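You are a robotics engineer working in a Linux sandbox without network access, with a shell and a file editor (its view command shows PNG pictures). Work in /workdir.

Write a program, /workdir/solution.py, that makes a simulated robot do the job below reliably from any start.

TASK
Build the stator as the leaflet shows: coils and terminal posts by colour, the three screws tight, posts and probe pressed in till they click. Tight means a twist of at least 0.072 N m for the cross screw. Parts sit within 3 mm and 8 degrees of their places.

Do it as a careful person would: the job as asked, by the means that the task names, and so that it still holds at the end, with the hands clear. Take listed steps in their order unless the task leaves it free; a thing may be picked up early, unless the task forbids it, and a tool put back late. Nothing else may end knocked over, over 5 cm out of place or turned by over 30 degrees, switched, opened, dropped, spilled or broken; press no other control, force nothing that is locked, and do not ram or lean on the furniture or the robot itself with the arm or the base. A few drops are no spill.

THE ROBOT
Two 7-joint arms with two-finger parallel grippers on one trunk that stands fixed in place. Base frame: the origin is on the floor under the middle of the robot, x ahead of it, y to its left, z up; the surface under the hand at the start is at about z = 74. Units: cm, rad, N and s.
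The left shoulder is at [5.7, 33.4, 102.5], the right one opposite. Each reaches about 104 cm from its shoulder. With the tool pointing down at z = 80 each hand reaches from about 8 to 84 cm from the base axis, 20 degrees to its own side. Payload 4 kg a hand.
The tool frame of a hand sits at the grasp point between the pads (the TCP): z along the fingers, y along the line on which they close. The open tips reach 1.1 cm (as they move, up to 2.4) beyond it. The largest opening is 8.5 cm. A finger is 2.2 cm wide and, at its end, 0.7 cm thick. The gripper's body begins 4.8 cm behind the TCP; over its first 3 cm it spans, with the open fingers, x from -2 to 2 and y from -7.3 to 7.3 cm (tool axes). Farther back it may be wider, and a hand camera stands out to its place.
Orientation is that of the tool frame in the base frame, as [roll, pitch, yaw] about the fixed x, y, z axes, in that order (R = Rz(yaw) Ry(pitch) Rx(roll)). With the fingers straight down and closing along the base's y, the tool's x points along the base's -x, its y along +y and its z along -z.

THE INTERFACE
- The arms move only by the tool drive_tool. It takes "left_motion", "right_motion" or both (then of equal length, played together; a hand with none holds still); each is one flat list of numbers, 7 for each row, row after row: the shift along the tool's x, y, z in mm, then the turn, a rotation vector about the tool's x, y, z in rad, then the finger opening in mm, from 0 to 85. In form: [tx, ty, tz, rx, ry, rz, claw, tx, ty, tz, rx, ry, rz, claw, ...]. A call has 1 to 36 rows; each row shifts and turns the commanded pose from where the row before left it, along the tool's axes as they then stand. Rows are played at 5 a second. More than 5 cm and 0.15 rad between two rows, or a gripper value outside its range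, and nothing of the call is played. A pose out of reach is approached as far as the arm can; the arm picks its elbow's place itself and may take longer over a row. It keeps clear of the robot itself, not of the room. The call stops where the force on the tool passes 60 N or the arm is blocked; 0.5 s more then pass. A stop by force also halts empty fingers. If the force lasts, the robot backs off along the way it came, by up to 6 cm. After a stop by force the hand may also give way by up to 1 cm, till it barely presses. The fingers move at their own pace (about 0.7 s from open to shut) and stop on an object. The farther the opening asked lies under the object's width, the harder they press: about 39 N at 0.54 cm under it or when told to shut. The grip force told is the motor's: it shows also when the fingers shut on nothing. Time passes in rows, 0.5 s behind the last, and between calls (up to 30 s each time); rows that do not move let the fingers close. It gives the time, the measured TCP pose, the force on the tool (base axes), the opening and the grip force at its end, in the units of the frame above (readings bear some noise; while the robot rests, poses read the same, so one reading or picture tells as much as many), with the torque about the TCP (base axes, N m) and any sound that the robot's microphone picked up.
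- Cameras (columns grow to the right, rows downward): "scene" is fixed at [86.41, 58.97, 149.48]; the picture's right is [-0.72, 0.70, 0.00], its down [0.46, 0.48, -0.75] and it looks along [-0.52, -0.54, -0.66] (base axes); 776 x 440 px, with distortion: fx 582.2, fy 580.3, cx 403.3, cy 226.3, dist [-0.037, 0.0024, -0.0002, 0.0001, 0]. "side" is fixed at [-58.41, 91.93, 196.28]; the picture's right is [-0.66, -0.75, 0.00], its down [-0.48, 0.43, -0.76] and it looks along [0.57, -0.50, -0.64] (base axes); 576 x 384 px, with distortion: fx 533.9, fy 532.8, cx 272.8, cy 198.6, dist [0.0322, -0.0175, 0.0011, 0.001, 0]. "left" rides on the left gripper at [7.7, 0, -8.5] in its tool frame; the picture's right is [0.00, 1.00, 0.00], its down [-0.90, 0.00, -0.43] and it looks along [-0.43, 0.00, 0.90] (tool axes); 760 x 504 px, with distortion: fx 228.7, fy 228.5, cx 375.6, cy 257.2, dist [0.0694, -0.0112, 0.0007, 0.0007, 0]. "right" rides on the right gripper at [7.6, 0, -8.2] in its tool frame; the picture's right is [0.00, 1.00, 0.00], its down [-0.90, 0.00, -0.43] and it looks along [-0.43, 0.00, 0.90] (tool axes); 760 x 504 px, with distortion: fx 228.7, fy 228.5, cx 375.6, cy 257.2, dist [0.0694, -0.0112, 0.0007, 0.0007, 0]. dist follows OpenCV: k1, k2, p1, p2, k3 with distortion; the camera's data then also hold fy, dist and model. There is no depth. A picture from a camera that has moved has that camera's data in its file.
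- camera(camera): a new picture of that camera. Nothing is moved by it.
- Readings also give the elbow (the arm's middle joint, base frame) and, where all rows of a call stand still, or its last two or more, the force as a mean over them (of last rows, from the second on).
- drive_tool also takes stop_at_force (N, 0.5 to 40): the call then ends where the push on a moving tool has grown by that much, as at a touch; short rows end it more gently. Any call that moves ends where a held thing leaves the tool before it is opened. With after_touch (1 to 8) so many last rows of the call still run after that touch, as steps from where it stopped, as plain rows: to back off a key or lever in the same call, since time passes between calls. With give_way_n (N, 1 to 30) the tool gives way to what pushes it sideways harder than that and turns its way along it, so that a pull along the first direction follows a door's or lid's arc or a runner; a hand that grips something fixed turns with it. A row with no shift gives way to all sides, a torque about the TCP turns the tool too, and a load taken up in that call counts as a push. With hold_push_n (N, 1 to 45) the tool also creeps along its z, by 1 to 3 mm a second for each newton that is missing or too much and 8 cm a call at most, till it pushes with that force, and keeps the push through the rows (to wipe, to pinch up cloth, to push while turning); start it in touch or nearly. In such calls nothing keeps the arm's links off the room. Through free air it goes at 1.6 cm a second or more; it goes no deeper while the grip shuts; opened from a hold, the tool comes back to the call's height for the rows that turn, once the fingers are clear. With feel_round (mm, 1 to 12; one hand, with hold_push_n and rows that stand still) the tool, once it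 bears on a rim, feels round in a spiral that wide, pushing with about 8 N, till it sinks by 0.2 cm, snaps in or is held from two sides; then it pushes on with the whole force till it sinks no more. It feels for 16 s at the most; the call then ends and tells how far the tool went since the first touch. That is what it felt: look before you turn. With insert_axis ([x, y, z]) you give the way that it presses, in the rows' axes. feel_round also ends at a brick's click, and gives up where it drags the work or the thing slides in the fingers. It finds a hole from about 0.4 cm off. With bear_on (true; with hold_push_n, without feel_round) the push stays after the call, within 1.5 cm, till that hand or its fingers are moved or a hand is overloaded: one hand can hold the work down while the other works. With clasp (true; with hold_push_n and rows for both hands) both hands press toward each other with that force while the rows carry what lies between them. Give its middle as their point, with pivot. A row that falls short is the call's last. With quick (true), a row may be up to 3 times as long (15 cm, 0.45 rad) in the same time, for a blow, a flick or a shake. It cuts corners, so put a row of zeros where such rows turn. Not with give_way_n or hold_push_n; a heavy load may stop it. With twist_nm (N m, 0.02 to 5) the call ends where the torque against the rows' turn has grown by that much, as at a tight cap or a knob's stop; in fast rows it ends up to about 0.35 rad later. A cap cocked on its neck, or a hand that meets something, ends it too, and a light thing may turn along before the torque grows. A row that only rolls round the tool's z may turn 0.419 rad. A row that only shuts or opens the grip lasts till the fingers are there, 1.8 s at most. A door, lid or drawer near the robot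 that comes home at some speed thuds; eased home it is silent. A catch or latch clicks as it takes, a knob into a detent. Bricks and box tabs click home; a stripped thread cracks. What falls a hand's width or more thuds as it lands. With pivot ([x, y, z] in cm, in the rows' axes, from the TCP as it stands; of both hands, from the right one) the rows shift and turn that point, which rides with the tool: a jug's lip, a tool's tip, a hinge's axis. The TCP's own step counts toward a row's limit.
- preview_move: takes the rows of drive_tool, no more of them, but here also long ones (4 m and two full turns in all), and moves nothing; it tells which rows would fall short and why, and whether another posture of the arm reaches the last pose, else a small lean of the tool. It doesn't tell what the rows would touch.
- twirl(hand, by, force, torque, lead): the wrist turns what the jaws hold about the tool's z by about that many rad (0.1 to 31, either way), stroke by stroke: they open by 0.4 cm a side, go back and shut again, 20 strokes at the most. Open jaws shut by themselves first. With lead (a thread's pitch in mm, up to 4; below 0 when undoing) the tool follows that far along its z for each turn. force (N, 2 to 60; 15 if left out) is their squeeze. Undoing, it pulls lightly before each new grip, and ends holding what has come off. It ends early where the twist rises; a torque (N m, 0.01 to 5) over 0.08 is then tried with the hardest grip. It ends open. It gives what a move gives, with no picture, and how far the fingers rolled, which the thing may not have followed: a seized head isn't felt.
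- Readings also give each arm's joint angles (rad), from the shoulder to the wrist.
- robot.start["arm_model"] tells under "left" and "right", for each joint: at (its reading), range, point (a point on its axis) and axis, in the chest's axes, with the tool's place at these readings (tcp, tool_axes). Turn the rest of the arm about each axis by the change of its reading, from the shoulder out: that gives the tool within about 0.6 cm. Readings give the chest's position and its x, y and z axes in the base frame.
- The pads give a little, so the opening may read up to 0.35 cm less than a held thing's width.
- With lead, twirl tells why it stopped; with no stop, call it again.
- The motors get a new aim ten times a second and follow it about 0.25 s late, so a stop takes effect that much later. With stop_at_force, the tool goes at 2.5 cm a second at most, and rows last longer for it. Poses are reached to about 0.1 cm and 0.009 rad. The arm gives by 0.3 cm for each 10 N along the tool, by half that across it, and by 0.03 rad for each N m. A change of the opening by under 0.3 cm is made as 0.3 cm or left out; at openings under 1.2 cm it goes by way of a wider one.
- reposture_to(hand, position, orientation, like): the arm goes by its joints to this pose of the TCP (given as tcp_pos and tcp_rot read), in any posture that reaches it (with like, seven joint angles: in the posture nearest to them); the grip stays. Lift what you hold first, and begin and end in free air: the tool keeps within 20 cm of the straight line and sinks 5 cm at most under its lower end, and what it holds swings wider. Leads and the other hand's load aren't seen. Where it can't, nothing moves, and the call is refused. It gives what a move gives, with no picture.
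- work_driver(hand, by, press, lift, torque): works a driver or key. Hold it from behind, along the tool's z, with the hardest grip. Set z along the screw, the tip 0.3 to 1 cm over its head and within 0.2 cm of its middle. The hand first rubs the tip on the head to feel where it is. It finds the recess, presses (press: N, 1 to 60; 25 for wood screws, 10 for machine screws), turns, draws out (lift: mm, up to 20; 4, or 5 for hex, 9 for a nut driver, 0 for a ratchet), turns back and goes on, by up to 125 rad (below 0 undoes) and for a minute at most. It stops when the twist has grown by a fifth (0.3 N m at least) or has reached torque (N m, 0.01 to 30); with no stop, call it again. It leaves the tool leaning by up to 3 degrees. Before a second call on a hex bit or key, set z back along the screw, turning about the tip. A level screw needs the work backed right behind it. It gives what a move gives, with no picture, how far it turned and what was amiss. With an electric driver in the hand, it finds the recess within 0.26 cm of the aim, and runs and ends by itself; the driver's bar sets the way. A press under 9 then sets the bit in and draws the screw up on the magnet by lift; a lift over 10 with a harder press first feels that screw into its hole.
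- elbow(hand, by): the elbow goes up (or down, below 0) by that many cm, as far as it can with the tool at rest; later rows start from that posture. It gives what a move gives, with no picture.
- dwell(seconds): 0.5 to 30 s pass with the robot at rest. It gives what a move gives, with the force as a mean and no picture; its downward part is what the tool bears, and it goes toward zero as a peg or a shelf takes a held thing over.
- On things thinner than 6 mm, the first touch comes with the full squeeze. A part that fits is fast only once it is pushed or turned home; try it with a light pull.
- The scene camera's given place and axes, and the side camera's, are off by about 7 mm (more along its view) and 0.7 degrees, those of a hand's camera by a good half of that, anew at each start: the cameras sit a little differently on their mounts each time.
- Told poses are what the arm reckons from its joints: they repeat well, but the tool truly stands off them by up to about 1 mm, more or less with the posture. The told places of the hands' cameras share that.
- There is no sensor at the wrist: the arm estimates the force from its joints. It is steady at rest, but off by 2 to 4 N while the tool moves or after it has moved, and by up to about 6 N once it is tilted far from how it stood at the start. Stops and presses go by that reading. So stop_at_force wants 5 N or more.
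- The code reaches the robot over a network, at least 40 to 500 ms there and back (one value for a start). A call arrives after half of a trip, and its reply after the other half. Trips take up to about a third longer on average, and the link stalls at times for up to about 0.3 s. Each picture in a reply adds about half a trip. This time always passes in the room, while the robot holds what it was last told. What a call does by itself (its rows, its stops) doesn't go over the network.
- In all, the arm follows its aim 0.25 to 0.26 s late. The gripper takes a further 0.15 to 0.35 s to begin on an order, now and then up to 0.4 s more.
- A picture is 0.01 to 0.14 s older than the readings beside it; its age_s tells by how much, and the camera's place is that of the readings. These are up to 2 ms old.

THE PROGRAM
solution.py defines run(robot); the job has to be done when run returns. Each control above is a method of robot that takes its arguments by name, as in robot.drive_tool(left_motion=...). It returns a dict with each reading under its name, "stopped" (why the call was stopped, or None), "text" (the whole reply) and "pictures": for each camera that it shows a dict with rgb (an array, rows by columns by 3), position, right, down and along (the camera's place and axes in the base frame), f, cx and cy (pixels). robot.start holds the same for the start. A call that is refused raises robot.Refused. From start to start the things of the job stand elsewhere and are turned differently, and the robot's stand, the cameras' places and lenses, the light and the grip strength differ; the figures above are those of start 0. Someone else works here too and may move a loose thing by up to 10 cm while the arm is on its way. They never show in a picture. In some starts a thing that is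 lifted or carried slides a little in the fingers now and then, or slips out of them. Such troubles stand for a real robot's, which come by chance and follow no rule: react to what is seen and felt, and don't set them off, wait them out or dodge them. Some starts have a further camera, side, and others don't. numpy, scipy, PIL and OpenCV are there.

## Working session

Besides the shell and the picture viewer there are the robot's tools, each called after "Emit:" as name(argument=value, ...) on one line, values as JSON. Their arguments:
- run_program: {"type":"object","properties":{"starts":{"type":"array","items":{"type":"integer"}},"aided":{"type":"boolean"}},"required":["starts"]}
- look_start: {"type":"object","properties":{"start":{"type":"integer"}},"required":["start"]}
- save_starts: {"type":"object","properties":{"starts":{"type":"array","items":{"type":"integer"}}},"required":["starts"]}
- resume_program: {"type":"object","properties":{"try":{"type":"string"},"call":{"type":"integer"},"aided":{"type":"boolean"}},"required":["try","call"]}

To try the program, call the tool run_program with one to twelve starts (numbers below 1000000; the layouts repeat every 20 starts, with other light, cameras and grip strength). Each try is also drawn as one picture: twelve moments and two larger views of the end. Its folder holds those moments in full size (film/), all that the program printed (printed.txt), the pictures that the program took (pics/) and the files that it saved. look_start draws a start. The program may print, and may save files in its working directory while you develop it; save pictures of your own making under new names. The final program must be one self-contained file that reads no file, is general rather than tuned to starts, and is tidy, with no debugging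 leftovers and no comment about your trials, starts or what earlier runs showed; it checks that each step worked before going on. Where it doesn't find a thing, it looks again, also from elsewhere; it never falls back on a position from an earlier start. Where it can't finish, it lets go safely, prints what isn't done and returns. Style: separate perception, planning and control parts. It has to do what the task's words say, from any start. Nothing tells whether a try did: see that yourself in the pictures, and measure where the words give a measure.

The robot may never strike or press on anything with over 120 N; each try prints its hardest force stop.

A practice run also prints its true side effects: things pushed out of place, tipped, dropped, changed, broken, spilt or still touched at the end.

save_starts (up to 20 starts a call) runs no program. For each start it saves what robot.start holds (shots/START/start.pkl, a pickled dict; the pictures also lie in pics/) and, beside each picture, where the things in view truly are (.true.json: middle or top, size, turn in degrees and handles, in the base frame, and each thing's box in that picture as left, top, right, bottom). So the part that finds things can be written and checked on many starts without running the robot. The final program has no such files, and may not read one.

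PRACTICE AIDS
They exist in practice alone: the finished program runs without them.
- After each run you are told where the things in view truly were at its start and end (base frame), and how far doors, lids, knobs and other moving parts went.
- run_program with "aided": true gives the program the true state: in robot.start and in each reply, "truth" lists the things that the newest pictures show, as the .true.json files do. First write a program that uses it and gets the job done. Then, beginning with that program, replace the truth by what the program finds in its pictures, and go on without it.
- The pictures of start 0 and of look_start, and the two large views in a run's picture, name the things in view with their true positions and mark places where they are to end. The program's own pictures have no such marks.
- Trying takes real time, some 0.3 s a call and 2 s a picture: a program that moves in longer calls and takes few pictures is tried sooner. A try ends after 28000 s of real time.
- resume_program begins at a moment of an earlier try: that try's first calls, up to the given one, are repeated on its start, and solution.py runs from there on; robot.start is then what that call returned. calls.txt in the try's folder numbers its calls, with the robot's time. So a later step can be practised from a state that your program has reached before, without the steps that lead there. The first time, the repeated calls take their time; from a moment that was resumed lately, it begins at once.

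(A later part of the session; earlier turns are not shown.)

Emit:
run_program(starts=[33,42,44,45,46,47,48,49,50,51,52,58], aided=true)

```text
start 33: the program ran to its end; ended at 1760 s after 606 calls; force stops 0; side effects: none; picture: runs/043_start33/film.png
truly, at the start (base frame, cm): stator housing middle [29.3, 4.2, 77.3], turned 169.0 degrees; red stator coil middle [42.0, 12.6, 77.1], turned 154.0 degrees; yellow stator coil middle [44.8, 34.7, 77.1], turned -61.0 degrees; blue stator coil middle [33.0, 47.3, 77.1], turned -59.0 degrees; red stator coil middle [45.6, 44.2, 77.1], turned -19.0 degrees; yellow stator coil middle [41.9, 28.0, 77.1], turned -162.0 degrees; blue stator coil middle [23.8, 34.1, 77.1], turned -128.0 degrees; connection ring middle [28.5, -15.8, 74.9], turned 25.0 degrees; cross screw middle [39.4, -8.3, 74.3], turned 93.0 degrees; cross screw middle [48.0, -15.8, 75.4], turned -90.0 degrees; cross screw middle [40.9, -25.9, 74.3], turned 14.0 degrees; red terminal post middle [42.0, -22.1, 74.7], turned -2.0 degrees; yellow terminal post middle [62.6, -25.3, 74.7], turned -72.0 degrees; blue terminal post middle [56.8, -20.9, 74.7], turned -48.0 degrees; temperature probe middle [46.0, -40.8, 74.7], turned 68.0 degrees; leaflet middle [63.4, 6.9, 87.3], turned -85.0 degrees
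truly, at the end (base frame, cm): stator housing middle [29.3, 4.2, 77.3], turned 169.0 degrees; red stator coil middle [26.2, 4.8, 78.4], turned 168.0 degrees; yellow stator coil middle [27.3, 1.7, 78.4], turned -131.0 degrees; blue stator coil middle [30.4, 1.2, 78.4], turned -71.0 degrees; red stator coil middle [32.6, 3.7, 78.4], turned -10.0 degrees; yellow stator coil middle [31.6, 6.6, 78.4], turned 49.0 degrees; blue stator coil middle [28.3, 7.4, 78.4], turned 110.0 degrees; connection ring middle [29.6, 5.1, 81.5], turned 169.0 degrees; cross screw middle [33.6, -0.1, 80.7], turned 132.0 degrees; red terminal post middle [33.6, 5.7, 83.2], turned -101.0 degrees; yellow terminal post middle [26.1, 7.1, 83.2], turned -72.0 degrees; blue terminal post middle [28.6, -0.1, 83.2], turned -90.0 degrees; temperature probe middle [23.2, 5.4, 79.8], turned -55.0 degrees; cross screwdriver middle [30.6, -34.9, 75.3], turned 2.0 degrees
screw 3: the screw has got away
The stator is built.

start 42: the program ran to its end; ended at 2717 s after 868 calls; force stops 0; side effects: none; picture: runs/043_start42/film.png
truly, at the start (base frame, cm): stator housing middle [58.1, 13.3, 77.3], turned 52.0 degrees; red stator coil middle [34.9, 8.5, 77.1], turned 18.0 degrees; yellow stator coil middle [55.0, 31.2, 77.1], turned 124.0 degrees; blue stator coil middle [33.1, 26.6, 77.1], turned -19.0 degrees; red stator coil middle [50.7, 39.2, 77.1], turned -38.0 degrees; yellow stator coil middle [43.4, 26.2, 77.1], turned 154.0 degrees; blue stator coil middle [32.5, 37.1, 77.1], turned -10.0 degrees; connection ring middle [43.0, -15.0, 74.9], turned 8.0 degrees; cross screw middle [63.8, 0.4, 74.3], turned 172.0 degrees; cross screw middle [52.7, -0.6, 74.3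], turned 13.0 degrees; cross screw middle [67.6, -11.4, 74.3], turned 71.0 degrees; red terminal post middle [68.8, -16.8, 74.7], turned -3.0 degrees; yellow terminal post middle [52.9, -14.7, 74.7], turned 159.0 degrees; blue terminal post middle [62.9, -16.7, 74.7], turned 150.0 degrees; temperature probe middle [69.3, -27.8, 74.7], turned -88.0 degrees; cross screwdriver middle [41.0, -30.3, 75.5], turned 19.0 degrees
truly, at the end (base frame, cm): stator housing middle [58.1, 13.3, 77.3], turned 52.0 degrees; red stator coil middle [60.0, 15.8, 78.4], turned 53.0 degrees; yellow stator coil middle [56.8, 16.2, 78.4], turned 113.0 degrees; blue stator coil middle [61.3, 12.8, 78.4], turned -11.0 degrees; red stator coil middle [56.0, 10.7, 78.4], turned -128.0 degrees; yellow stator coil middle [59.2, 10.2, 78.4], turned -68.0 degrees; blue stator coil middle [54.8, 13.6, 78.4], turned 172.0 degrees; connection ring middle [58.7, 12.7, 81.5], turned 52.0 degrees; cross screw middle [62.9, 9.5, 80.7], turned -159.0 degrees; cross screw middle [52.2, 11.4, 80.7], turned 66.0 degrees; cross screw middle [58.4, 19.3, 80.7], turned -126.0 degrees; red terminal post middle [57.4, 8.8, 83.2], turned -52.0 degrees; yellow terminal post middle [62.1, 14.9, 83.2], turned -83.0 degrees; blue terminal post middle [54.5, 15.9, 83.2], turned -65.0 degrees; temperature probe middle [61.1, 16.1, 82.0], turned -30.0 degrees
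screw 3: the screw has got away
probe: the probe didn't click
probe: the probe has got away
probe: no probe is to be had
Not done: probe, putting the screwdriver back

start 44: the program ran to its end; ended at 2249 s after 765 calls; force stops 0; side effects: none; picture: runs/043_start44/film.png
truly, at the start (base frame, cm): stator housing middle [34.0, 9.3, 77.3], turned 179.0 degrees; red stator coil middle [38.5, 28.3, 77.1], turned 100.0 degrees; yellow stator coil middle [52.5, 20.2, 77.1], turned 53.0 degrees; blue stator coil middle [34.3, 35.7, 77.1], turned 140.0 degrees; red stator coil middle [49.4, 34.7, 77.1], turned -53.0 degrees; yellow stator coil middle [50.7, 12.4, 77.1], turned -73.0 degrees; blue stator coil middle [27.9, 23.2, 77.1], turned 156.0 degrees; connection ring middle [31.3, -20.8, 74.9], turned 10.0 degrees; cross screw middle [45.9, 0.4, 74.3], turned 18.0 degrees; cross screw middle [48.8, 1.4, 74.3], turned -111.0 degrees; cross screw middle [53.1, -23.3, 74.3], turned -134.0 degrees; red terminal post middle [59.8, -24.3, 74.7], turned -73.0 degrees; yellow terminal post middle [41.5, -22.1, 74.7], turned -96.0 degrees; blue terminal post middle [59.2, -19.2, 74.7], turned -87.0 degrees; temperature probe middle [61.2, -34.0, 74.7], turned -58.0 degrees; leaflet middle [72.7, 8.7, 87.3], turned -96.0 degrees
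truly, at the end (base frame, cm): stator housing middle [34.0, 9.3, 77.3], turned 178.0 degrees; red stator coil middle [37.2, 9.1, 78.4], turned -1.0 degrees; yellow stator coil middle [35.7, 12.0, 78.4], turned 59.0 degrees; blue stator coil middle [32.6, 12.1, 78.4], turned 118.0 degrees; red stator coil middle [30.9, 9.4, 78.4], turned 178.0 degrees; yellow stator coil middle [32.4, 6.4, 78.4], turned -122.0 degrees; blue stator coil middle [35.6, 6.4, 78.4], turned -62.0 degrees; connection ring middle [34.1, 10.1, 81.5], turned 178.0 degrees; cross screw middle [38.9, 5.6, 80.7], turned -51.0 degrees; cross screw middle [28.9, 5.9, 80.7], turned -143.0 degrees; red terminal post middle [38.0, 11.3, 83.2], turned -58.0 degrees; yellow terminal post middle [30.4, 11.5, 83.2], turned 152.0 degrees; blue terminal post middle [34.0, 4.8, 83.2], turned 46.0 degrees; temperature probe middle [27.7, 9.5, 79.8], turned -77.0 degrees; cross screwdriver middle [32.6, -32.0, 75.5], turned -4.0 degrees
tightening screw 2: the screwdriver has got away
blue post: the blue post has got away
yellow post: the yellow post has got away
The stator is built.

start 45: the program ran to its end; ended at 2462 s after 767 calls; force stops 0; side effects: none; picture: runs/043_start45/film.png
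truly, at the start (base frame, cm): stator housing middle [56.9, 2.3, 77.3], turned 29.0 degrees; red stator coil middle [57.0, 19.0, 77.1], turned -44.0 degrees; yellow stator coil middle [49.6, 25.0, 77.1], turned -163.0 degrees; blue stator coil middle [48.7, 48.9, 77.1], turned -6.0 degrees; red stator coil middle [55.1, 31.7, 77.1], turned -13.0 degrees; yellow stator coil middle [74.1, 16.4, 77.1], turned 114.0 degrees; blue stator coil middle [51.1, 38.3, 77.1], turned 108.0 degrees; connection ring middle [52.4, -18.9, 74.9], turned 10.0 degrees; cross screw middle [70.1, 3.5, 74.3], turned -8.0 degrees; cross screw middle [70.8, -5.4, 74.3], turned 178.0 degrees; cross screw middle [81.4, -17.2, 74.4], turned 174.0 degrees; red terminal post middle [82.5, -21.9, 74.7], turned 19.0 degrees; yellow terminal post middle [74.5, -26.4, 74.7], turned 104.0 degrees; blue terminal post middle [62.5, -17.6, 74.7], turned 35.0 degrees; temperature probe middle [83.0, -32.4, 74.7], turned -19.0 degrees; cross screwdriver middle [52.2, -34.7, 75.5], turned 1.0 degrees
truly, at the end (base frame, cm): stator housing middle [56.9, 2.3, 77.3], turned 29.0 degrees; red stator coil middle [54.0, 0.8, 78.4], turned -151.0 degrees; yellow stator coil middle [56.9, -0.9, 78.4], turned -91.0 degrees; blue stator coil middle [59.7, 0.7, 78.4], turned -29.0 degrees; red stator coil middle [59.7, 3.9, 78.4], turned 30.0 degrees; yellow stator coil middle [56.9, 5.6, 78.4], turned 89.0 degrees; blue stator coil middle [54.1, 3.9, 78.4], turned 149.0 degrees; connection ring middle [57.3, 1.6, 81.5], turned 29.0 degrees; cross screw middle [59.5, 7.8, 80.7], turned -109.0 degrees; cross screw middle [59.9, -3.0, 80.7], turned -153.0 degrees; red terminal post middle [54.6, -1.4, 83.2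], turned -144.0 degrees; yellow terminal post middle [61.3, 2.3, 83.2], turned -45.0 degrees; blue terminal post middle [54.7, 6.2, 83.2], turned -64.0 degrees; temperature probe middle [62.4, 5.4, 79.8], turned -70.0 degrees; cross screwdriver middle [52.2, -35.5, 75.2], turned -2.0 degrees
red coils: the red coil has got away
screw 3: the screw has got away
yellow post: the yellow post has got away
The stator is built.

start 46: the program ran to its end; ended at 2950 s after 1014 calls; force stops 0; side effects: none; picture: runs/043_start46/film.png
truly, at the start (base frame, cm): stator housing middle [68.7, 7.7, 77.3], turned -114.0 degrees; red stator coil middle [45.2, 15.3, 77.1], turned -122.0 degrees; yellow stator coil middle [68.7, 31.9, 77.1], turned 3.0 degrees; blue stator coil middle [48.0, 27.1, 77.1], turned -103.0 degrees; red stator coil middle [59.6, 33.2, 77.1], turned 26.0 degrees; yellow stator coil middle [54.2, 23.7, 77.1], turned 89.0 degrees; blue stator coil middle [55.1, 17.6, 77.1], turned 171.0 degrees; connection ring middle [50.4, -12.8, 74.9], turned 39.0 degrees; cross screw middle [71.4, -6.9, 74.3], turned -52.0 degrees; cross screw middle [73.9, -10.0, 74.4], turned 29.0 degrees; cross screw middle [68.0, -19.4, 75.4], turned -90.0 degrees; red terminal post middle [76.5, -27.1, 74.7], turned -163.0 degrees; yellow terminal post middle [83.2, -36.0, 74.7], turned 13.0 degrees; blue terminal post middle [77.3, -14.0, 74.7], turned -3.0 degrees; temperature probe middle [76.9, -32.6, 74.7], turned 25.0 degrees; lobe rotor middle [67.0, -83.0, 79.1], turned 0.0 degrees
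truly, at the end (base frame, cm): stator housing middle [68.7, 7.7, 77.3], turned -114.0 degrees; red stator coil middle [67.4, 4.7, 78.4], turned -114.0 degrees; yellow stator coil middle [66.8, 10.3, 78.4], turned 124.0 degrees; blue stator coil middle [72.0, 8.0, 78.4], turned 7.0 degrees; red stator coil middle [70.0, 10.6, 78.4], turned 67.0 degrees; yellow stator coil middle [70.7, 5.0, 78.4], turned -53.0 degrees; blue stator coil middle [65.5, 7.3, 78.4], turned -175.0 degrees; connection ring middle [68.0, 8.0, 81.5], turned -113.0 degrees; cross screw middle [69.9, 1.7, 80.7], turned 116.0 degrees; cross screw middle [73.9, 10.8, 80.7], turned -14.0 degrees; cross screw middle [63.1, 10.1, 80.7], turned -104.0 degrees; red terminal post middle [68.3, 12.1, 83.2], turned -121.0 degrees; yellow terminal post middle [65.3, 5.1, 83.2], turned -93.0 degrees; blue terminal post middle [72.8, 5.9, 83.2], turned -82.0 degrees; temperature probe middle [66.2, 1.9, 79.8], turned 143.0 degrees; cross screwdriver middle [53.5, -33.5, 75.2], turned -33.0 degrees
tightening screw 1: the screwdriver doesn't sit straight in the hand
tightening screw 1: the screw doesn't get tight
The stator is built.

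start 47: the program ran to its end; ended at 2007 s after 643 calls; force stops 0; side effects: none; picture: runs/043_start47/film.png
truly, at the start (base frame, cm): stator housing middle [52.0, 8.3, 77.3], turned -110.0 degrees; red stator coil middle [45.4, 24.1, 77.1], turned -95.0 degrees; yellow stator coil middle [54.5, 31.9, 77.1], turned -86.0 degrees; blue stator coil middle [34.2, 39.7, 77.1], turned -45.0 degrees; red stator coil middle [56.0, 38.6, 77.1], turned 12.0 degrees; yellow stator coil middle [58.2, 21.8, 77.1], turned 103.0 degrees; blue stator coil middle [38.6, 31.6, 77.1], turned 120.0 degrees; connection ring middle [42.6, -15.2, 74.9], turned 166.0 degrees; cross screw middle [60.3, -6.2, 74.3], turned -101.0 degrees; cross screw middle [53.0, -9.1, 74.3], turned 144.0 degrees; cross screw middle [61.9, -21.0, 74.3], turned 12.0 degrees; red terminal post middle [54.2, -26.3, 74.7], turned 165.0 degrees; yellow terminal post middle [73.3, -28.6, 74.7], turned -1.0 degrees; blue terminal post middle [67.6, -23.3, 74.7], turned 110.0 degrees; temperature probe middle [70.2, -34.1, 74.7], turned 89.0 degrees; cross screwdriver middle [47.6, -35.4, 75.5], turned -14.0 degrees
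truly, at the end (base frame, cm): stator housing middle [52.0, 8.3, 77.3], turned -110.0 degrees; red stator coil middle [51.0, 5.3, 78.4], turned -110.0 degrees; yellow stator coil middle [54.1, 5.8, 78.4], turned -50.0 degrees; blue stator coil middle [55.2, 8.9, 78.4], turned 10.0 degrees; red stator coil middle [53.2, 11.3, 78.4], turned 71.0 degrees; yellow stator coil middle [49.9, 10.8, 78.4], turned 130.0 degrees; blue stator coil middle [48.8, 7.7, 78.4], turned -170.0 degrees; connection ring middle [51.3, 8.5, 81.5], turned -110.0 degrees; cross screw middle [46.3, 10.4, 80.7], turned 56.0 degrees; cross screw middle [57.0, 11.8, 80.7], turned 12.0 degrees; cross screw middle [53.6, 2.4, 80.7], turned -78.0 degrees; red terminal post middle [51.3, 12.6, 83.2], turned -140.0 degrees; yellow terminal post middle [48.7, 5.4, 83.2], turned -65.0 degrees; blue terminal post middle [56.2, 6.8, 83.2], turned -66.0 degrees; temperature probe middle [49.9, 2.4, 79.8], turned -3.0 degrees; cross screwdriver middle [47.7, -35.5, 75.5], turned -15.0 degrees
screw 3: the screw has got away
The stator is built.

start 48: the program ran to its end; ended at 1846 s after 619 calls; force stops 0; side effects: none; picture: runs/043_start48/film.png
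truly, at the start (base frame, cm): stator housing middle [42.6, 3.6, 77.3], turned 180.0 degrees; red stator coil middle [33.2, 16.4, 77.1], turned 84.0 degrees; yellow stator coil middle [41.6, 28.2, 77.1], turned 142.0 degrees; blue stator coil middle [28.3, 41.5, 77.1], turned -83.0 degrees; red stator coil middle [39.4, 35.1, 77.1], turned -66.0 degrees; yellow stator coil middle [42.0, 20.0, 77.1], turned 167.0 degrees; blue stator coil middle [32.1, 31.2, 77.1], turned 165.0 degrees; connection ring middle [35.3, -16.6, 74.9], turned 81.0 degrees; cross screw middle [60.7, -16.7, 74.3], turned -131.0 degrees; cross screw middle [53.8, -4.2, 74.3], turned -2.0 degrees; cross screw middle [44.9, -14.2, 74.3], turned -70.0 degrees; red terminal post middle [67.2, -27.5, 74.7], turned -93.0 degrees; yellow terminal post middle [48.5, -30.9, 74.7], turned -95.0 degrees; blue terminal post middle [58.9, -23.3, 74.7], turned 21.0 degrees; temperature probe middle [56.2, -44.9, 74.7], turned 16.0 degrees; leaflet middle [70.7, 11.0, 87.3], turned -101.0 degrees
truly, at the end (base frame, cm): stator housing middle [42.6, 3.7, 77.3], turned 180.0 degrees; red stator coil middle [45.8, 3.7, 78.4], turned -4.0 degrees; yellow stator coil middle [44.3, 6.4, 78.4], turned 61.0 degrees; blue stator coil middle [44.2, 0.8, 78.4], turned -62.0 degrees; red stator coil middle [39.4, 3.6, 78.4], turned 180.0 degrees; yellow stator coil middle [40.9, 0.8, 78.4], turned -121.0 degrees; blue stator coil middle [41.0, 6.4, 78.4], turned 121.0 degrees; connection ring middle [42.6, 4.5, 81.5], turned 180.0 degrees; cross screw middle [37.6, 0.2, 80.7], turned -90.0 degrees; cross screw middle [47.6, 0.1, 80.7], turned -75.0 degrees; cross screw middle [42.6, 9.8, 80.7], turned 52.0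 degrees; red terminal post middle [46.5, 5.8, 83.2], turned -105.0 degrees; yellow terminal post middle [38.8, 5.9, 83.2], turned -74.0 degrees; blue terminal post middle [42.6, -0.7, 83.2], turned -55.0 degrees; temperature probe middle [36.3, 3.7, 79.8], turned -105.0 degrees; cross screwdriver middle [34.8, -29.7, 75.5], turned 7.0 degrees
The stator is built.

start 49: the program ran to its end; ended at 1826 s after 646 calls; force stops 0; side effects: none; picture: runs/043_start49/film.png
truly, at the start (base frame, cm): stator housing middle [41.6, 5.4, 77.3], turned -152.0 degrees; red stator coil middle [28.9, 19.9, 77.1], turned -28.0 degrees; yellow stator coil middle [49.6, 26.5, 77.1], turned 104.0 degrees; blue stator coil middle [38.9, 37.9, 77.1], turned 179.0 degrees; red stator coil middle [57.4, 28.6, 77.1], turned -81.0 degrees; yellow stator coil middle [47.0, 19.3, 77.1], turned -147.0 degrees; blue stator coil middle [35.7, 31.0, 77.1], turned -33.0 degrees; connection ring middle [33.8, -13.1, 74.9], turned -83.0 degrees; cross screw middle [67.4, -10.3, 74.3], turned 26.0 degrees; cross screw middle [59.6, -6.6, 74.3], turned -75.0 degrees; cross screw middle [56.4, -18.2, 74.3], turned 37.0 degrees; red terminal post middle [66.5, -32.5, 74.7], turned 23.0 degrees; yellow terminal post middle [66.4, -14.6, 74.7], turned -123.0 degrees; blue terminal post middle [73.1, -10.7, 74.7], turned 127.0 degrees; temperature probe middle [39.8, -38.3, 74.7], turned -129.0 degrees; leaflet middle [72.4, 15.8, 87.3], turned -91.0 degrees
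truly, at the end (base frame, cm): stator housing middle [41.6, 5.4, 77.3], turned -152.0 degrees; red stator coil middle [44.5, 6.9, 78.4], turned 25.0 degrees; yellow stator coil middle [41.8, 8.6, 78.4], turned 89.0 degrees; blue stator coil middle [38.9, 7.1, 78.4], turned 148.0 degrees; red stator coil middle [38.7, 3.9, 78.4], turned -152.0 degrees; yellow stator coil middle [41.5, 2.1, 78.4], turned -93.0 degrees; blue stator coil middle [44.3, 3.6, 78.4], turned -33.0 degrees; connection ring middle [41.2, 6.1, 81.5], turned -153.0 degrees; cross screw middle [47.6, 4.6, 80.7], turned 45.0 degrees; cross screw middle [38.8, -0.1, 80.7], turned -114.0 degrees; cross screw middle [38.7, 10.8, 80.7], turned -102.0 degrees; red terminal post middle [44.0, 9.1, 83.2], turned -46.0 degrees; yellow terminal post middle [37.2, 5.6, 83.2], turned -94.0 degrees; blue terminal post middle [43.6, 1.5, 83.2], turned -76.0 degrees; temperature probe middle [36.0, 2.4, 79.8], turned -77.0 degrees; cross screwdriver middle [36.1, -28.3, 75.5], turned -21.0 degrees
screw 2: the screw has got away
The stator is built.

start 50: the program ran to its end; ended at 3434 s after 1374 calls; force stops 0; side effects: none; picture: runs/043_start50/film.png
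truly, at the start (base frame, cm): stator housing middle [58.9, 3.5, 77.3], turned 177.0 degrees; red stator coil middle [40.7, 4.4, 77.1], turned -141.0 degrees; yellow stator coil middle [38.1, 13.5, 77.1], turned 158.0 degrees; blue stator coil middle [31.0, 31.4, 77.1], turned -121.0 degrees; red stator coil middle [56.2, 36.0, 77.1], turned -146.0 degrees; yellow stator coil middle [43.8, 11.8, 77.1], turned -166.0 degrees; blue stator coil middle [38.8, 23.1, 77.1], turned 133.0 degrees; connection ring middle [41.6, -8.3, 74.9], turned -102.0 degrees; cross screw middle [56.0, -9.2, 74.4], turned 133.0 degrees; cross screw middle [45.6, -18.5, 74.3], turned -129.0 degrees; cross screw middle [61.4, -9.9, 74.3], turned -46.0 degrees; red terminal post middle [68.7, -25.6, 74.7], turned -89.0 degrees; yellow terminal post middle [72.0, -31.7, 74.7], turned -145.0 degrees; blue terminal post middle [51.8, -29.9, 74.7], turned -1.0 degrees; temperature probe middle [66.9, -45.7, 74.7], turned 48.0 degrees; cross screwdriver middle [45.1, -36.8, 75.5], turned -14.0 degrees
truly, at the end (base frame, cm): stator housing middle [58.9, 3.5, 77.3], turned 177.0 degrees; red stator coil middle [62.1, 3.4, 78.4], turned -4.0 degrees; yellow stator coil middle [57.1, 0.8, 78.4], turned -123.0 degrees; blue stator coil middle [60.4, 0.6, 78.4], turned -63.0 degrees; red stator coil middle [55.7, 3.7, 78.4], turned 178.0 degrees; yellow stator coil middle [60.7, 6.2, 78.4], turned 59.0 degrees; blue stator coil middle [57.4, 6.4, 78.4], turned 116.0 degrees; connection ring middle [59.0, 4.3, 81.5], turned 177.0 degrees; cross screw middle [59.2, 9.6, 80.7], turned 69.0 degrees; cross screw middle [63.7, -0.2, 80.7], turned -159.0 degrees; cross screw middle [53.7, 0.3,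 80.7], turned -165.0 degrees; red terminal post middle [62.9, 5.5, 83.2], turned -111.0 degrees; yellow terminal post middle [55.3, 5.9, 83.2], turned -97.0 degrees; blue terminal post middle [58.7, -0.9, 83.2], turned -51.0 degrees; temperature probe middle [52.6, 3.8, 79.8], turned -46.0 degrees
putting the screwdriver back: the screwdriver isn't back in its place
putting the screwdriver back: the screwdriver isn't back in its place
putting the screwdriver back: the screwdriver isn't back in its place
putting the screwdriver back: the screwdriver isn't back in its place
putting the screwdriver back: the screwdriver isn't back in its place
putting the screwdriver back: the screwdriver isn't back in its place
putting the screwdriver back: the screwdriver isn't back in its place
putting the screwdriver back: no screwdriver is to be had
Not done: putting the screwdriver back

start 51: the program ran to its end; ended at 2348 s after 798 calls; force stops 0; side effects: none; picture: runs/043_start51/film.png
truly, at the start (base frame, cm): stator housing middle [37.1, -8.2, 77.3], turned 13.0 degrees; red stator coil middle [28.7, 8.0, 77.1], turned -60.0 degrees; yellow stator coil middle [47.1, 17.6, 77.1], turned -27.0 degrees; blue stator coil middle [30.9, 27.7, 77.1], turned -159.0 degrees; red stator coil middle [53.4, 24.1, 77.1], turned -99.0 degrees; yellow stator coil middle [46.4, 7.5, 77.1], turned -33.0 degrees; blue stator coil middle [39.9, 5.3, 77.1], turned 149.0 degrees; connection ring middle [36.2, -29.6, 74.9], turned 28.0 degrees; cross screw middle [58.2, -25.9, 74.3], turned -94.0 degrees; cross screw middle [53.0, -25.8, 75.4], turned -90.0 degrees; cross screw middle [47.2, -38.7, 74.3], turned 39.0 degrees; red terminal post middle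 [64.6, -34.0, 74.7], turned 84.0 degrees; yellow terminal post middle [59.1, -40.4, 74.7], turned 24.0 degrees; blue terminal post middle [58.7, -35.9, 74.7], turned 34.0 degrees; temperature probe middle [54.1, -51.9, 74.7], turned -98.0 degrees; leaflet middle [72.2, -7.2, 87.3], turned -89.0 degrees
truly, at the end (base frame, cm): stator housing middle [37.1, -8.3, 77.3], turned 14.0 degrees; red stator coil middle [40.3, -7.5, 78.4], turned 16.0 degrees; yellow stator coil middle [36.2, -11.4, 78.4], turned -106.0 degrees; blue stator coil middle [39.3, -10.6, 78.4], turned -46.0 degrees; red stator coil middle [34.0, -9.1, 78.4], turned -167.0 degrees; yellow stator coil middle [38.0, -5.2, 78.4], turned 72.0 degrees; blue stator coil middle [34.9, -5.9, 78.4], turned 134.0 degrees; connection ring middle [37.3, -9.2, 81.5], turned 14.0 degrees; cross screw middle [38.6, -14.2, 80.7], turned 63.0 degrees; cross screw middle [31.4, -6.1, 80.7], turned -88.0 degrees; cross screw middle [41.2, -3.7, 80.7], turned -165.0 degrees; red terminal post middle [33.9, -11.3, 83.2], turned -153.0 degrees; yellow terminal post middle [41.3, -9.6, 83.2], turned -91.0 degrees; blue terminal post middle [36.1, -4.0, 83.2], turned -122.0 degrees; temperature probe middle [43.2, -6.8, 79.8], turned -122.0 degrees; cross screwdriver middle [38.8, -45.2, 75.5], turned 9.0 degrees
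screw 1: the screw has got away
tightening screw 2: the screw doesn't get tight
The stator is built.

start 52: the program ran to its end; ended at 1912 s after 589 calls; force stops 0; side effects: none; picture: runs/043_start52/film.png
truly, at the start (base frame, cm): stator housing middle [50.3, 2.5, 77.3], turned -11.0 degrees; red stator coil middle [46.3, 15.2, 77.1], turned -17.0 degrees; yellow stator coil middle [49.3, 33.0, 77.1], turned 30.0 degrees; blue stator coil middle [49.7, 22.3, 77.1], turned -177.0 degrees; red stator coil middle [68.6, 33.9, 77.1], turned 44.0 degrees; yellow stator coil middle [61.1, 22.1, 77.1], turned -142.0 degrees; blue stator coil middle [40.1, 23.3, 77.1], turned -113.0 degrees; connection ring middle [45.1, -22.1, 74.9], turned 173.0 degrees; cross screw middle [57.6, -9.2, 74.3], turned -86.0 degrees; cross screw middle [57.0, -14.5, 74.3], turned -77.0 degrees; cross screw middle [57.5, -23.4, 74.3], turned -128.0 degrees; red terminal post middle [63.0, -26.6, 76.1], turned -90.0 degrees; yellow terminal post middle [52.1, -44.4, 74.7], turned -154.0 degrees; blue terminal post middle [77.9, -25.0, 74.7], turned 25.0 degrees; temperature probe middle [69.1, -37.6, 74.7], turned 33.0 degrees; cross screwdriver middle [44.9, -35.3, 75.5], turned -4.0 degrees
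truly, at the end (base frame, cm): stator housing middle [50.3, 2.5, 77.3], turned -11.0 degrees; red stator coil middle [53.4, 1.9, 78.4], turned -11.0 degrees; yellow stator coil middle [52.4, 5.0, 78.4], turned 51.0 degrees; blue stator coil middle [49.1, 5.6, 78.4], turned 110.0 degrees; red stator coil middle [47.0, 3.2, 78.4], turned 169.0 degrees; yellow stator coil middle [48.1, 0.1, 78.4], turned -131.0 degrees; blue stator coil middle [51.3, -0.5, 78.4], turned -72.0 degrees; connection ring middle [50.0, 1.7, 81.5], turned -11.0 degrees; cross screw middle [55.8, 5.0, 80.7], turned -116.0 degrees; cross screw middle [46.0, 6.9, 80.7], turned -134.0 degrees; cross screw middle [49.1, -3.5, 80.7], turned -135.0 degrees; red terminal post middle [46.0, 1.1, 83.2], turned -54.0 degrees; yellow terminal post middle [53.5, -0.3, 83.2], turned 85.0 degrees; blue terminal post middle [51.0, 6.9, 83.2], turned -88.0 degrees; temperature probe middle [56.4, 1.3, 79.8], turned -86.0 degrees; cross screwdriver middle [44.9, -36.0, 75.2], turned -7.0 degrees
yellow post: the yellow post has got away
The stator is built.

start 58: the program ran to its end; ended at 1729 s after 726 calls; force stops 0; side effects: none; picture: runs/043_start58/film.png
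truly, at the start (base frame, cm): stator housing middle [57.5, -9.9, 77.3], turned 175.0 degrees; red stator coil middle [43.2, -4.3, 77.1], turned 62.0 degrees; yellow stator coil middle [67.4, 14.2, 77.1], turned 33.0 degrees; blue stator coil middle [54.9, 28.0, 77.1], turned -65.0 degrees; red stator coil middle [57.5, 19.5, 77.1], turned -134.0 degrees; yellow stator coil middle [63.5, 3.6, 77.1], turned -67.0 degrees; blue stator coil middle [43.0, 5.3, 77.1], turned -28.0 degrees; connection ring middle [38.0, -29.9, 74.9], turned -71.0 degrees; cross screw middle [70.8, -13.9, 74.3], turned -48.0 degrees; cross screw middle [58.1, -32.4, 74.3], turned -112.0 degrees; cross screw middle [69.2, -29.1, 74.3], turned -39.0 degrees; red terminal post middle [73.2, -45.5, 74.7], turned 41.0 degrees; yellow terminal post middle [71.5, -50.5, 74.7], turned -109.0 degrees; blue terminal post middle [57.4, -37.0, 74.7], turned -163.0 degrees; temperature probe middle [67.2, -58.9, 74.7], turned -89.0 degrees; cross screwdriver middle [46.4, -46.2, 75.5], turned -8.0 degrees
truly, at the end (base frame, cm): stator housing middle [57.5, -9.9, 77.3], turned 175.0 degrees; red stator coil middle [60.7, -10.1, 78.4], turned -7.0 degrees; yellow stator coil middle [59.5, -7.3, 78.4], turned 56.0 degrees; blue stator coil middle [56.2, -7.0, 78.4], turned 116.0 degrees; red stator coil middle [54.4, -9.7, 78.4], turned 175.0 degrees; yellow stator coil middle [55.8, -12.5, 78.4], turned -124.0 degrees; blue stator coil middle [58.9, -12.8, 78.4], turned -65.0 degrees; connection ring middle [57.6, -9.1, 81.5], turned 175.0 degrees; cross screw middle [52.3, -13.0, 81.2], turned 101.0 degrees; cross screw middle [62.2, -13.8, 81.2], turned 98.0 degrees; cross screw middle [55.7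, 25.0, 74.3], turned 21.0 degrees; red terminal post middle [73.2, -45.5, 74.7], turned 41.0 degrees; yellow terminal post middle [71.5, -50.5, 74.7], turned -109.0 degrees; blue terminal post middle [57.4, -37.0, 74.7], turned -163.0 degrees; temperature probe middle [46.1, 11.5, 74.7], turned -89.0 degrees; cross screwdriver middle [46.4, -46.2, 75.5], turned -8.0 degrees
yellow coils: the yellow coil has got away
screw 1: the screw has got away
screw 1: the screw has got away
screw 3: the screw has got away
screw 3: the screw has got away
screw 3: the handover failed
screw 3: the handover failed
screw 3: the handover failed
screw 3: the handover failed
screw 3: the handover failed
screw 3: the handover failed
Not done: screw 3, tightening screw 1, tightening screw 2, tightening screw 3, laying the screwdriver down, blue post, red post, yellow post, probe, putting the screwdriver back
```

```bash
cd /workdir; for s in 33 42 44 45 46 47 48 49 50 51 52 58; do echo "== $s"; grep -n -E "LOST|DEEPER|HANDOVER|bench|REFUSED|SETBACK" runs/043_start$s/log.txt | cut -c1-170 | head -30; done
```

```text
== 33
2:[27 t=116 v8] bench right [42.  1. 74.] 0.02 1.96
5:[40 t=147 v11] bench left [28. 17. 74.] 0.01 2.0
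106:[271 t=592 v41]    LOST in drive_tool screw [ 40.87 -25.98  77.28] [0.0, 0.0]
107:[271 t=592 v41] SETBACK screw 3 the screw has got away
== 42
2:[28 t=122 v8] bench right [48.  5. 74.] 0.08 2.0
5:[41 t=154 v11] bench left [48. 21. 74.] -0.02 2.0
96:[249 t=569 v40]    reposture_to REFUSED it found no way there; n left [-0.    1.28 -0.53  2.08 -2.31  1.11 -2.68] [ 0.41  1.   -0.11  1.11 -0.36  0.96  0.53] [-0.39  0
97:[250 t=578 v40]    reposture_to REFUSED it found no way there; n left [-0.    1.28 -0.53  2.08 -2.31  1.11 -2.68] [ 0.2   1.14 -0.32  1.59 -1.34  1.04 -1.08] [-0.39  0
109:[289 t=662 v42]    reposture_to REFUSED it found no way there; n right [-0.23  1.31 -0.17  1.24 -0.91  1.63  2.57] [-0.53  0.03 -0.06  1.82  0.    1.29 -2.68] [ 0.41 
110:[290 t=662 v42]    LOST in reposture_to screw [50.11 -7.15 76.45] [1.6, 0.0]
111:[290 t=662 v42] SETBACK screw 3 the screw has got away
261:[640 t=2044 v70] SETBACK probe the probe didn't click
263:[649 t=2059 v71] SETBACK probe the probe has got away
351:[861 t=2706 v159] SETBACK probe no probe is to be had
== 44
2:[29 t=116 v8] bench right [32. -5. 74.] 0.03 1.98
5:[43 t=148 v11] bench left [32. -3. 74.] 0.02 1.98
140:[364 t=974 v48]    LOST in drive_tool screwdriver [38.27 -9.08 87.21] [4.06, 2.21]
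141:[364 t=974 v48] SETBACK tightening screw 2 the screwdriver has got away
215:[562 t=1836 v69]    LOST in reposture_to blue post [ 48.44 -20.53  78.33] [3.81, 0.0]
216:[562 t=1836 v69] SETBACK blue post the blue post has got away
255:[670 t=2066 v77]    LOST in reposture_to yellow post [51.75 -2.07 77.67] [0.0, 0.0]
256:[670 t=2066 v77] SETBACK yellow post the yellow post has got away
== 45
2:[29 t=112 v8] bench right [46. -5. 74.] -0.01 1.95
5:[42 t=145 v11] bench left [50. 13. 74.] -0.0 1.99
10:[59 t=186 v15]    LOST in reposture_to red coil [56.88 19.16 80.01] [1.72, 1.95]
11:[59 t=186 v15] SETBACK red coils the red coil has got away
132:[358 t=871 v56]    LOST in reposture_to screw [ 54.08 -18.57  78.69] [0.0, 1.99]
133:[358 t=871 v56] SETBACK screw 3 the screw has got away
237:[640 t=2149 v83]    reposture_to REFUSED it found no way there; n right [ 0.36  1.29 -0.02  1.09 -1.91  1.4   2.43] [-0.4   0.02  0.07  1.83 -0.    1.29  2.04] [ 0.21
253:[682 t=2236 v86]    LOST in reposture_to yellow post [ 74.44 -26.47  77.59] [0.0, 0.0]
254:[682 t=2236 v86] SETBACK yellow post the yellow post has got away
272:[733 t=2358 v91]    reposture_to REFUSED it found no way there; n right [ 0.26  1.6  -0.02  0.22 -1.58  1.38  1.97] [-0.33  0.02  0.14  1.82 -0.    1.3  -1.09] [ 0.01
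== 46
2:[27 t=109 v8] bench right [60. -3. 74.] 0.02 2.0
5:[41 t=139 v11] bench left [56. 11. 74.] -0.03 2.0
153:[422 t=937 v56] SETBACK tightening screw 1 the screwdriver doesn't sit straight in the hand
221:[593 t=1371 v76] SETBACK tightening screw 1 the screw doesn't get tight
356:[935 t=2773 v108]    reposture_to REFUSED it found no way there; n right [ 0.19  1.13 -0.02  1.08 -1.59  1.38  2.07] [-0.34  0.02  0.13  1.83 -0.    1.29  0.47] [ 0.5
357:[937 t=2782 v108]    reposture_to REFUSED it found no way there; n right [ 0.36  1.29 -0.02  1.09 -1.91  1.4   2.43] [-0.34  0.02  0.13  1.83 -0.    1.29  0.47] [ 0.1
== 47
2:[29 t=110 v8] bench right [46. -3. 74.] -0.02 2.0
5:[41 t=141 v11] bench left [40. 13. 74.] 0.03 2.05
97:[241 t=540 v39]    reposture_to REFUSED it found no way there; n left [-0.52  1.18 -0.27  1.46 -0.64  1.61  2.65] [-0.27  0.48 -0.11  2.31  0.14  0.35 -0.38] [-0.53  0
109:[279 t=625 v41]    reposture_to REFUSED it found no way there; n left [ 0.37  1.24 -0.05  0.96 -1.18  1.39 -0.32] [ 0.8   1.07 -0.03  0.9   0.03  1.18  1.94] [-0.37  
110:[280 t=625 v41]    LOST in reposture_to screw [ 45.37 -15.26  76.49] [0.0, 0.0]
111:[280 t=625 v41] SETBACK screw 3 the screw has got away
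121:[311 t=700 v46]    reposture_to REFUSED it found no way there; n right [-0.24  1.08 -0.01  1.77 -1.29  1.49 -0.29] [-0.38  0.02  0.09  1.83  0.    1.29 -0.32] [ 0.44 
== 48
2:[30 t=122 v8] bench right [30.  1. 74.] 0.0 2.04
5:[44 t=156 v11] bench left [30.  7. 74.] 0.03 1.96
179:[467 t=1525 v54]    reposture_to REFUSED it found no way there; n right [ 0.23  0.98 -0.1   1.57 -1.61  1.26 -0.09] [-0.42  0.03  0.05  1.82 -0.    1.3  -1.1 ] [ 0.86
== 49
2:[27 t=103 v8] bench right [30. -1. 74.] 0.04 2.04
5:[40 t=132 v11] bench left [36. 17. 74.] 0.03 2.01
104:[266 t=534 v40] SETBACK screw 2 the screw has got away
127:[339 t=681 v46]    reposture_to REFUSED it found no way there; n right [-0.52  1.28 -0.27  1.42 -0.64  1.61  2.65] [-0.41  0.03  0.06  1.82 -0.01  1.3   2.05] [ 0.41 
== 50
2:[27 t=108 v8] bench right [34. -1. 74.] 0.01 2.0
5:[39 t=140 v11] bench left [54. 17. 74.] 0.0 2.0
107:[271 t=638 v40]    reposture_to REFUSED it found no way there; n left [ 0.12  1.08 -0.41  1.64 -1.67  1.07 -1.76] [ 0.48  1.18 -0.18  0.75 -0.35  1.1  -0.38] [-0.36  
259:[669 t=2141 v72] SETBACK putting the screwdriver back the screwdriver isn't back in its place
296:[790 t=2359 v85] SETBACK putting the screwdriver back the screwdriver isn't back in its place
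333:[906 t=2572 v98] SETBACK putting the screwdriver back the screwdriver isn't back in its place
370:[1024 t=2786 v111] SETBACK putting the screwdriver back the screwdriver isn't back in its place
407:[1139 t=2998 v124] SETBACK putting the screwdriver back the screwdriver isn't back in its place
444:[1250 t=3208 v137] SETBACK putting the screwdriver back the screwdriver isn't back in its place
481:[1366 t=3422 v150] SETBACK putting the screwdriver back the screwdriver isn't back in its place
482:[1369 t=3426 v151] SETBACK putting the screwdriver back no screwdriver is to be had
== 51
2:[27 t=103 v8] bench right [ 46. -21.  74.] 0.01 2.05
5:[38 t=131 v11] bench left [36. 11. 74.] 0.01 1.95
83:[197 t=433 v36]    reposture_to REFUSED it found no way there; n right [ 0.45  1.27 -0.01  1.33 -1.53  1.4   2.6 ] [-0.35  0.02  0.12  1.82 -0.    1.3  -1.88] [ 0.06  
84:[198 t=433 v36]    LOST in reposture_to screw [48.36 -9.41 78.36] [3.33, 0.0]
85:[198 t=433 v36] SETBACK screw 1 the screw has got away
204:[494 t=1448 v70] SETBACK tightening screw 2 the screw doesn't get tight
== 52
2:[27 t=105 v8] bench right [44. -9. 74.] -0.0 1.95
5:[39 t=135 v11] bench left [38.  5. 74.] 0.0 2.01
105:[267 t=630 v40]    reposture_to REFUSED it found no way there; n right [ 0.23  1.16 -0.11  1.19 -1.35  1.1  -0.2 ] [-0.41  0.02  0.06  1.82 -0.    1.29 -0.31] [ 0.12 
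198:[505 t=1731 v58]    LOST in reposture_to yellow post [ 52.21 -44.42  80.5 ] [0.0, 0.0]
199:[505 t=1731 v58] SETBACK yellow post the yellow post has got away
== 58
2:[26 t=106 v8] bench right [ 44. -13.  74.] 0.01 2.05
5:[38 t=136 v11] bench left [54.  3. 74.] 0.03 2.01
38:[114 t=278 v24]    LOST in reposture_to yellow coil [62.81  0.7  84.36] [1.72, 2.05]
39:[114 t=278 v24] SETBACK yellow coils the yellow coil has got away
96:[264 t=600 v41] SETBACK screw 1 the screw has got away
101:[283 t=638 v44]    LOST in reposture_to screw [53.61 17.83 75.96] [0.0, 0.0]
102:[283 t=638 v44] SETBACK screw 1 the screw has got away
118:[338 t=763 v49]    reposture_to REFUSED it found no way there; n left [ 0.48  1.25 -0.06  0.7  -1.1   0.96  1.11] [ 0.88  1.02 -0.1   1.02  0.1   1.11  2.55] [-0.32  
130:[376 t=851 v51]    LOST in drive_tool screw [ 69.26 -29.16  77.15] [1.58, 0.0]
131:[376 t=851 v51] SETBACK screw 3 the screw has got away
136:[393 t=889 v54]    reposture_to REFUSED it found no way there; n right [-0.13  0.99 -0.41  1.82 -1.68  1.06 -1.42] [-0.33  0.02  0.15  1.83 -0.01  1.29 -0.3 ] [ 0.67 
137:[393 t=889 v54]    reposture_to REFUSED it found no way there; n right [ 0.27  1.08 -0.22  1.19 -0.83  1.23 -0.46] [-0.33  0.02  0.15  1.83 -0.01  1.29 -0.3 ] [ 0.67 
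139:[408 t=929 v54]    LOST in reposture_to screw [57.98 -3.88 84.29] [0.0, 1.58]
141:[415 t=943 v54] SETBACK screw 3 the screw has got away
183:[536 t=1332 v92] HANDOVER FAILED None 1.35
184:[538 t=1336 v92] SETBACK screw 3 the handover failed
190:[572 t=1404 v94] HANDOVER FAILED None 1.32
191:[574 t=1408 v94] SETBACK screw 3 the handover failed
197:[605 t=1477 v96] HANDOVER FAILED None 1.35
198:[607 t=1481 v96] SETBACK screw 3 the handover failed
204:[638 t=1547 v98] HANDOVER FAILED None 1.32
205:[640 t=1550 v98] SETBACK screw 3 the handover failed
211:[670 t=1620 v100] HANDOVER FAILED None 1.35
212:[672 t=1623 v100] SETBACK screw 3 the handover failed
220:[709 t=1696 v104] HANDOVER FAILED None 1.32
221:[711 t=1700 v104] SETBACK screw 3 the handover failed
```

```bash
cd /workdir; cat dev/lg.sh; cat dev/t44.py; cat dev/t56.py; cat dev/t61.py; ls runs/043_start58 | head -20
```

```text
#!/bin/bash
# lg.sh run start from to : compact log between call numbers
awk -v a=$3 -v b=$4 '{n=substr($1,2)+0; if(n>=a&&n<=b) print}' /workdir/runs/0$1_start$2/log.txt | grep -v -E "${5:-XXXX}" | sed -E 's/np\.float64//g; s/ +/ /g; s/t=[0-9]+ //; s/drive_tool: //; s/\((left|right) hand\): //; s/the push on the tool has grown by/push+/' | cut -c1-${W:-150}
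from lib import *
# t44.py run_start x y z radius views...
d=glob.glob(f'/workdir/runs/0{sys.argv[1]}_start{sys.argv[2]}')[0]; p=np.array(list(map(float,sys.argv[3:6]))); R=float(sys.argv[6]); ims=[]
for k in map(int,sys.argv[7:]):
    v=saved_view(d,k); uv=v.project(p); r=R*229/np.linalg.norm(p-v.eye)
    ims.append(overlay(v,[p[None]],330,window=(*(uv-r),*(uv+r))))
mont(ims,min(len(ims),5),'/workdir/tmp/m.png')
from lib import *
# t56.py run start name from to : truth track of a thing
d=glob.glob(f'/workdir/runs/0{sys.argv[1]}_start{sys.argv[2]}')[0]; last=None
for k in range(int(sys.argv[4]),int(sys.argv[5])+1):
    try: x=ld(f'{d}/v{k:03d}.pkl')
    except: break
    ts=[(t['centre'],t['yaw'],t['tilt']) for t in x['truth'] or [] if sys.argv[3] in t['name']]
    if ts and ts!=last: print(k,x['call'],ts); last=ts
from t50 import *
import re
for d in sorted(glob.glob('/workdir/runs/041_start*')+glob.glob('/workdir/runs/038_start*')):
    out=[];L=open(d+'/log.txt').read().splitlines()
    sc=None
    for i,l in enumerate(L):
        m=re.search(r'v(\d+)\] pick screw (\S+) \[(.*?)\] (\S+) \[(.*?)\]',l)
        if not m: continue
        v=saved_view(d,int(m[1])); p=np.array(m[3].split(),float)
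        ts=[t for t in v.truth or [] if t['name']=='cross screw' and distance(t['centre'],p)<1.5]
        if not ts: continue
        e=inverse(v.tool)[:3,:3]@(np.array(ts[0]['centre'])-p)
        nxt=' '.join(L[i+1:i+9]); g=re.search(r'gripped (\S+) (\S+) (\S+)',nxt); h=re.search(r'taker gap (\S+)|HANDOVER FAILED \S+ (\S+)',nxt)
        out.append(f"{m[2][0]}{e[0]:+.2f}{e[1]:+.2f}" + (f" g{g[3]}" if g else '') + (f" T{h[1]}" if h and h[1] else f" FAIL{h[2]}" if h else ''))
    print(d[-7:],' | '.join(out[:7]))
calls.txt
cp_163.pkl
cp_207.pkl
cp_226.pkl
cp_325.pkl
cp_365.pkl
cp_46.pkl
cp_86.pkl
film
film.png
hops.txt
log.txt
pics
printed.txt
solution.py
v001.pkl
v002.pkl
v003.pkl
v004.pkl
v005.pkl
```

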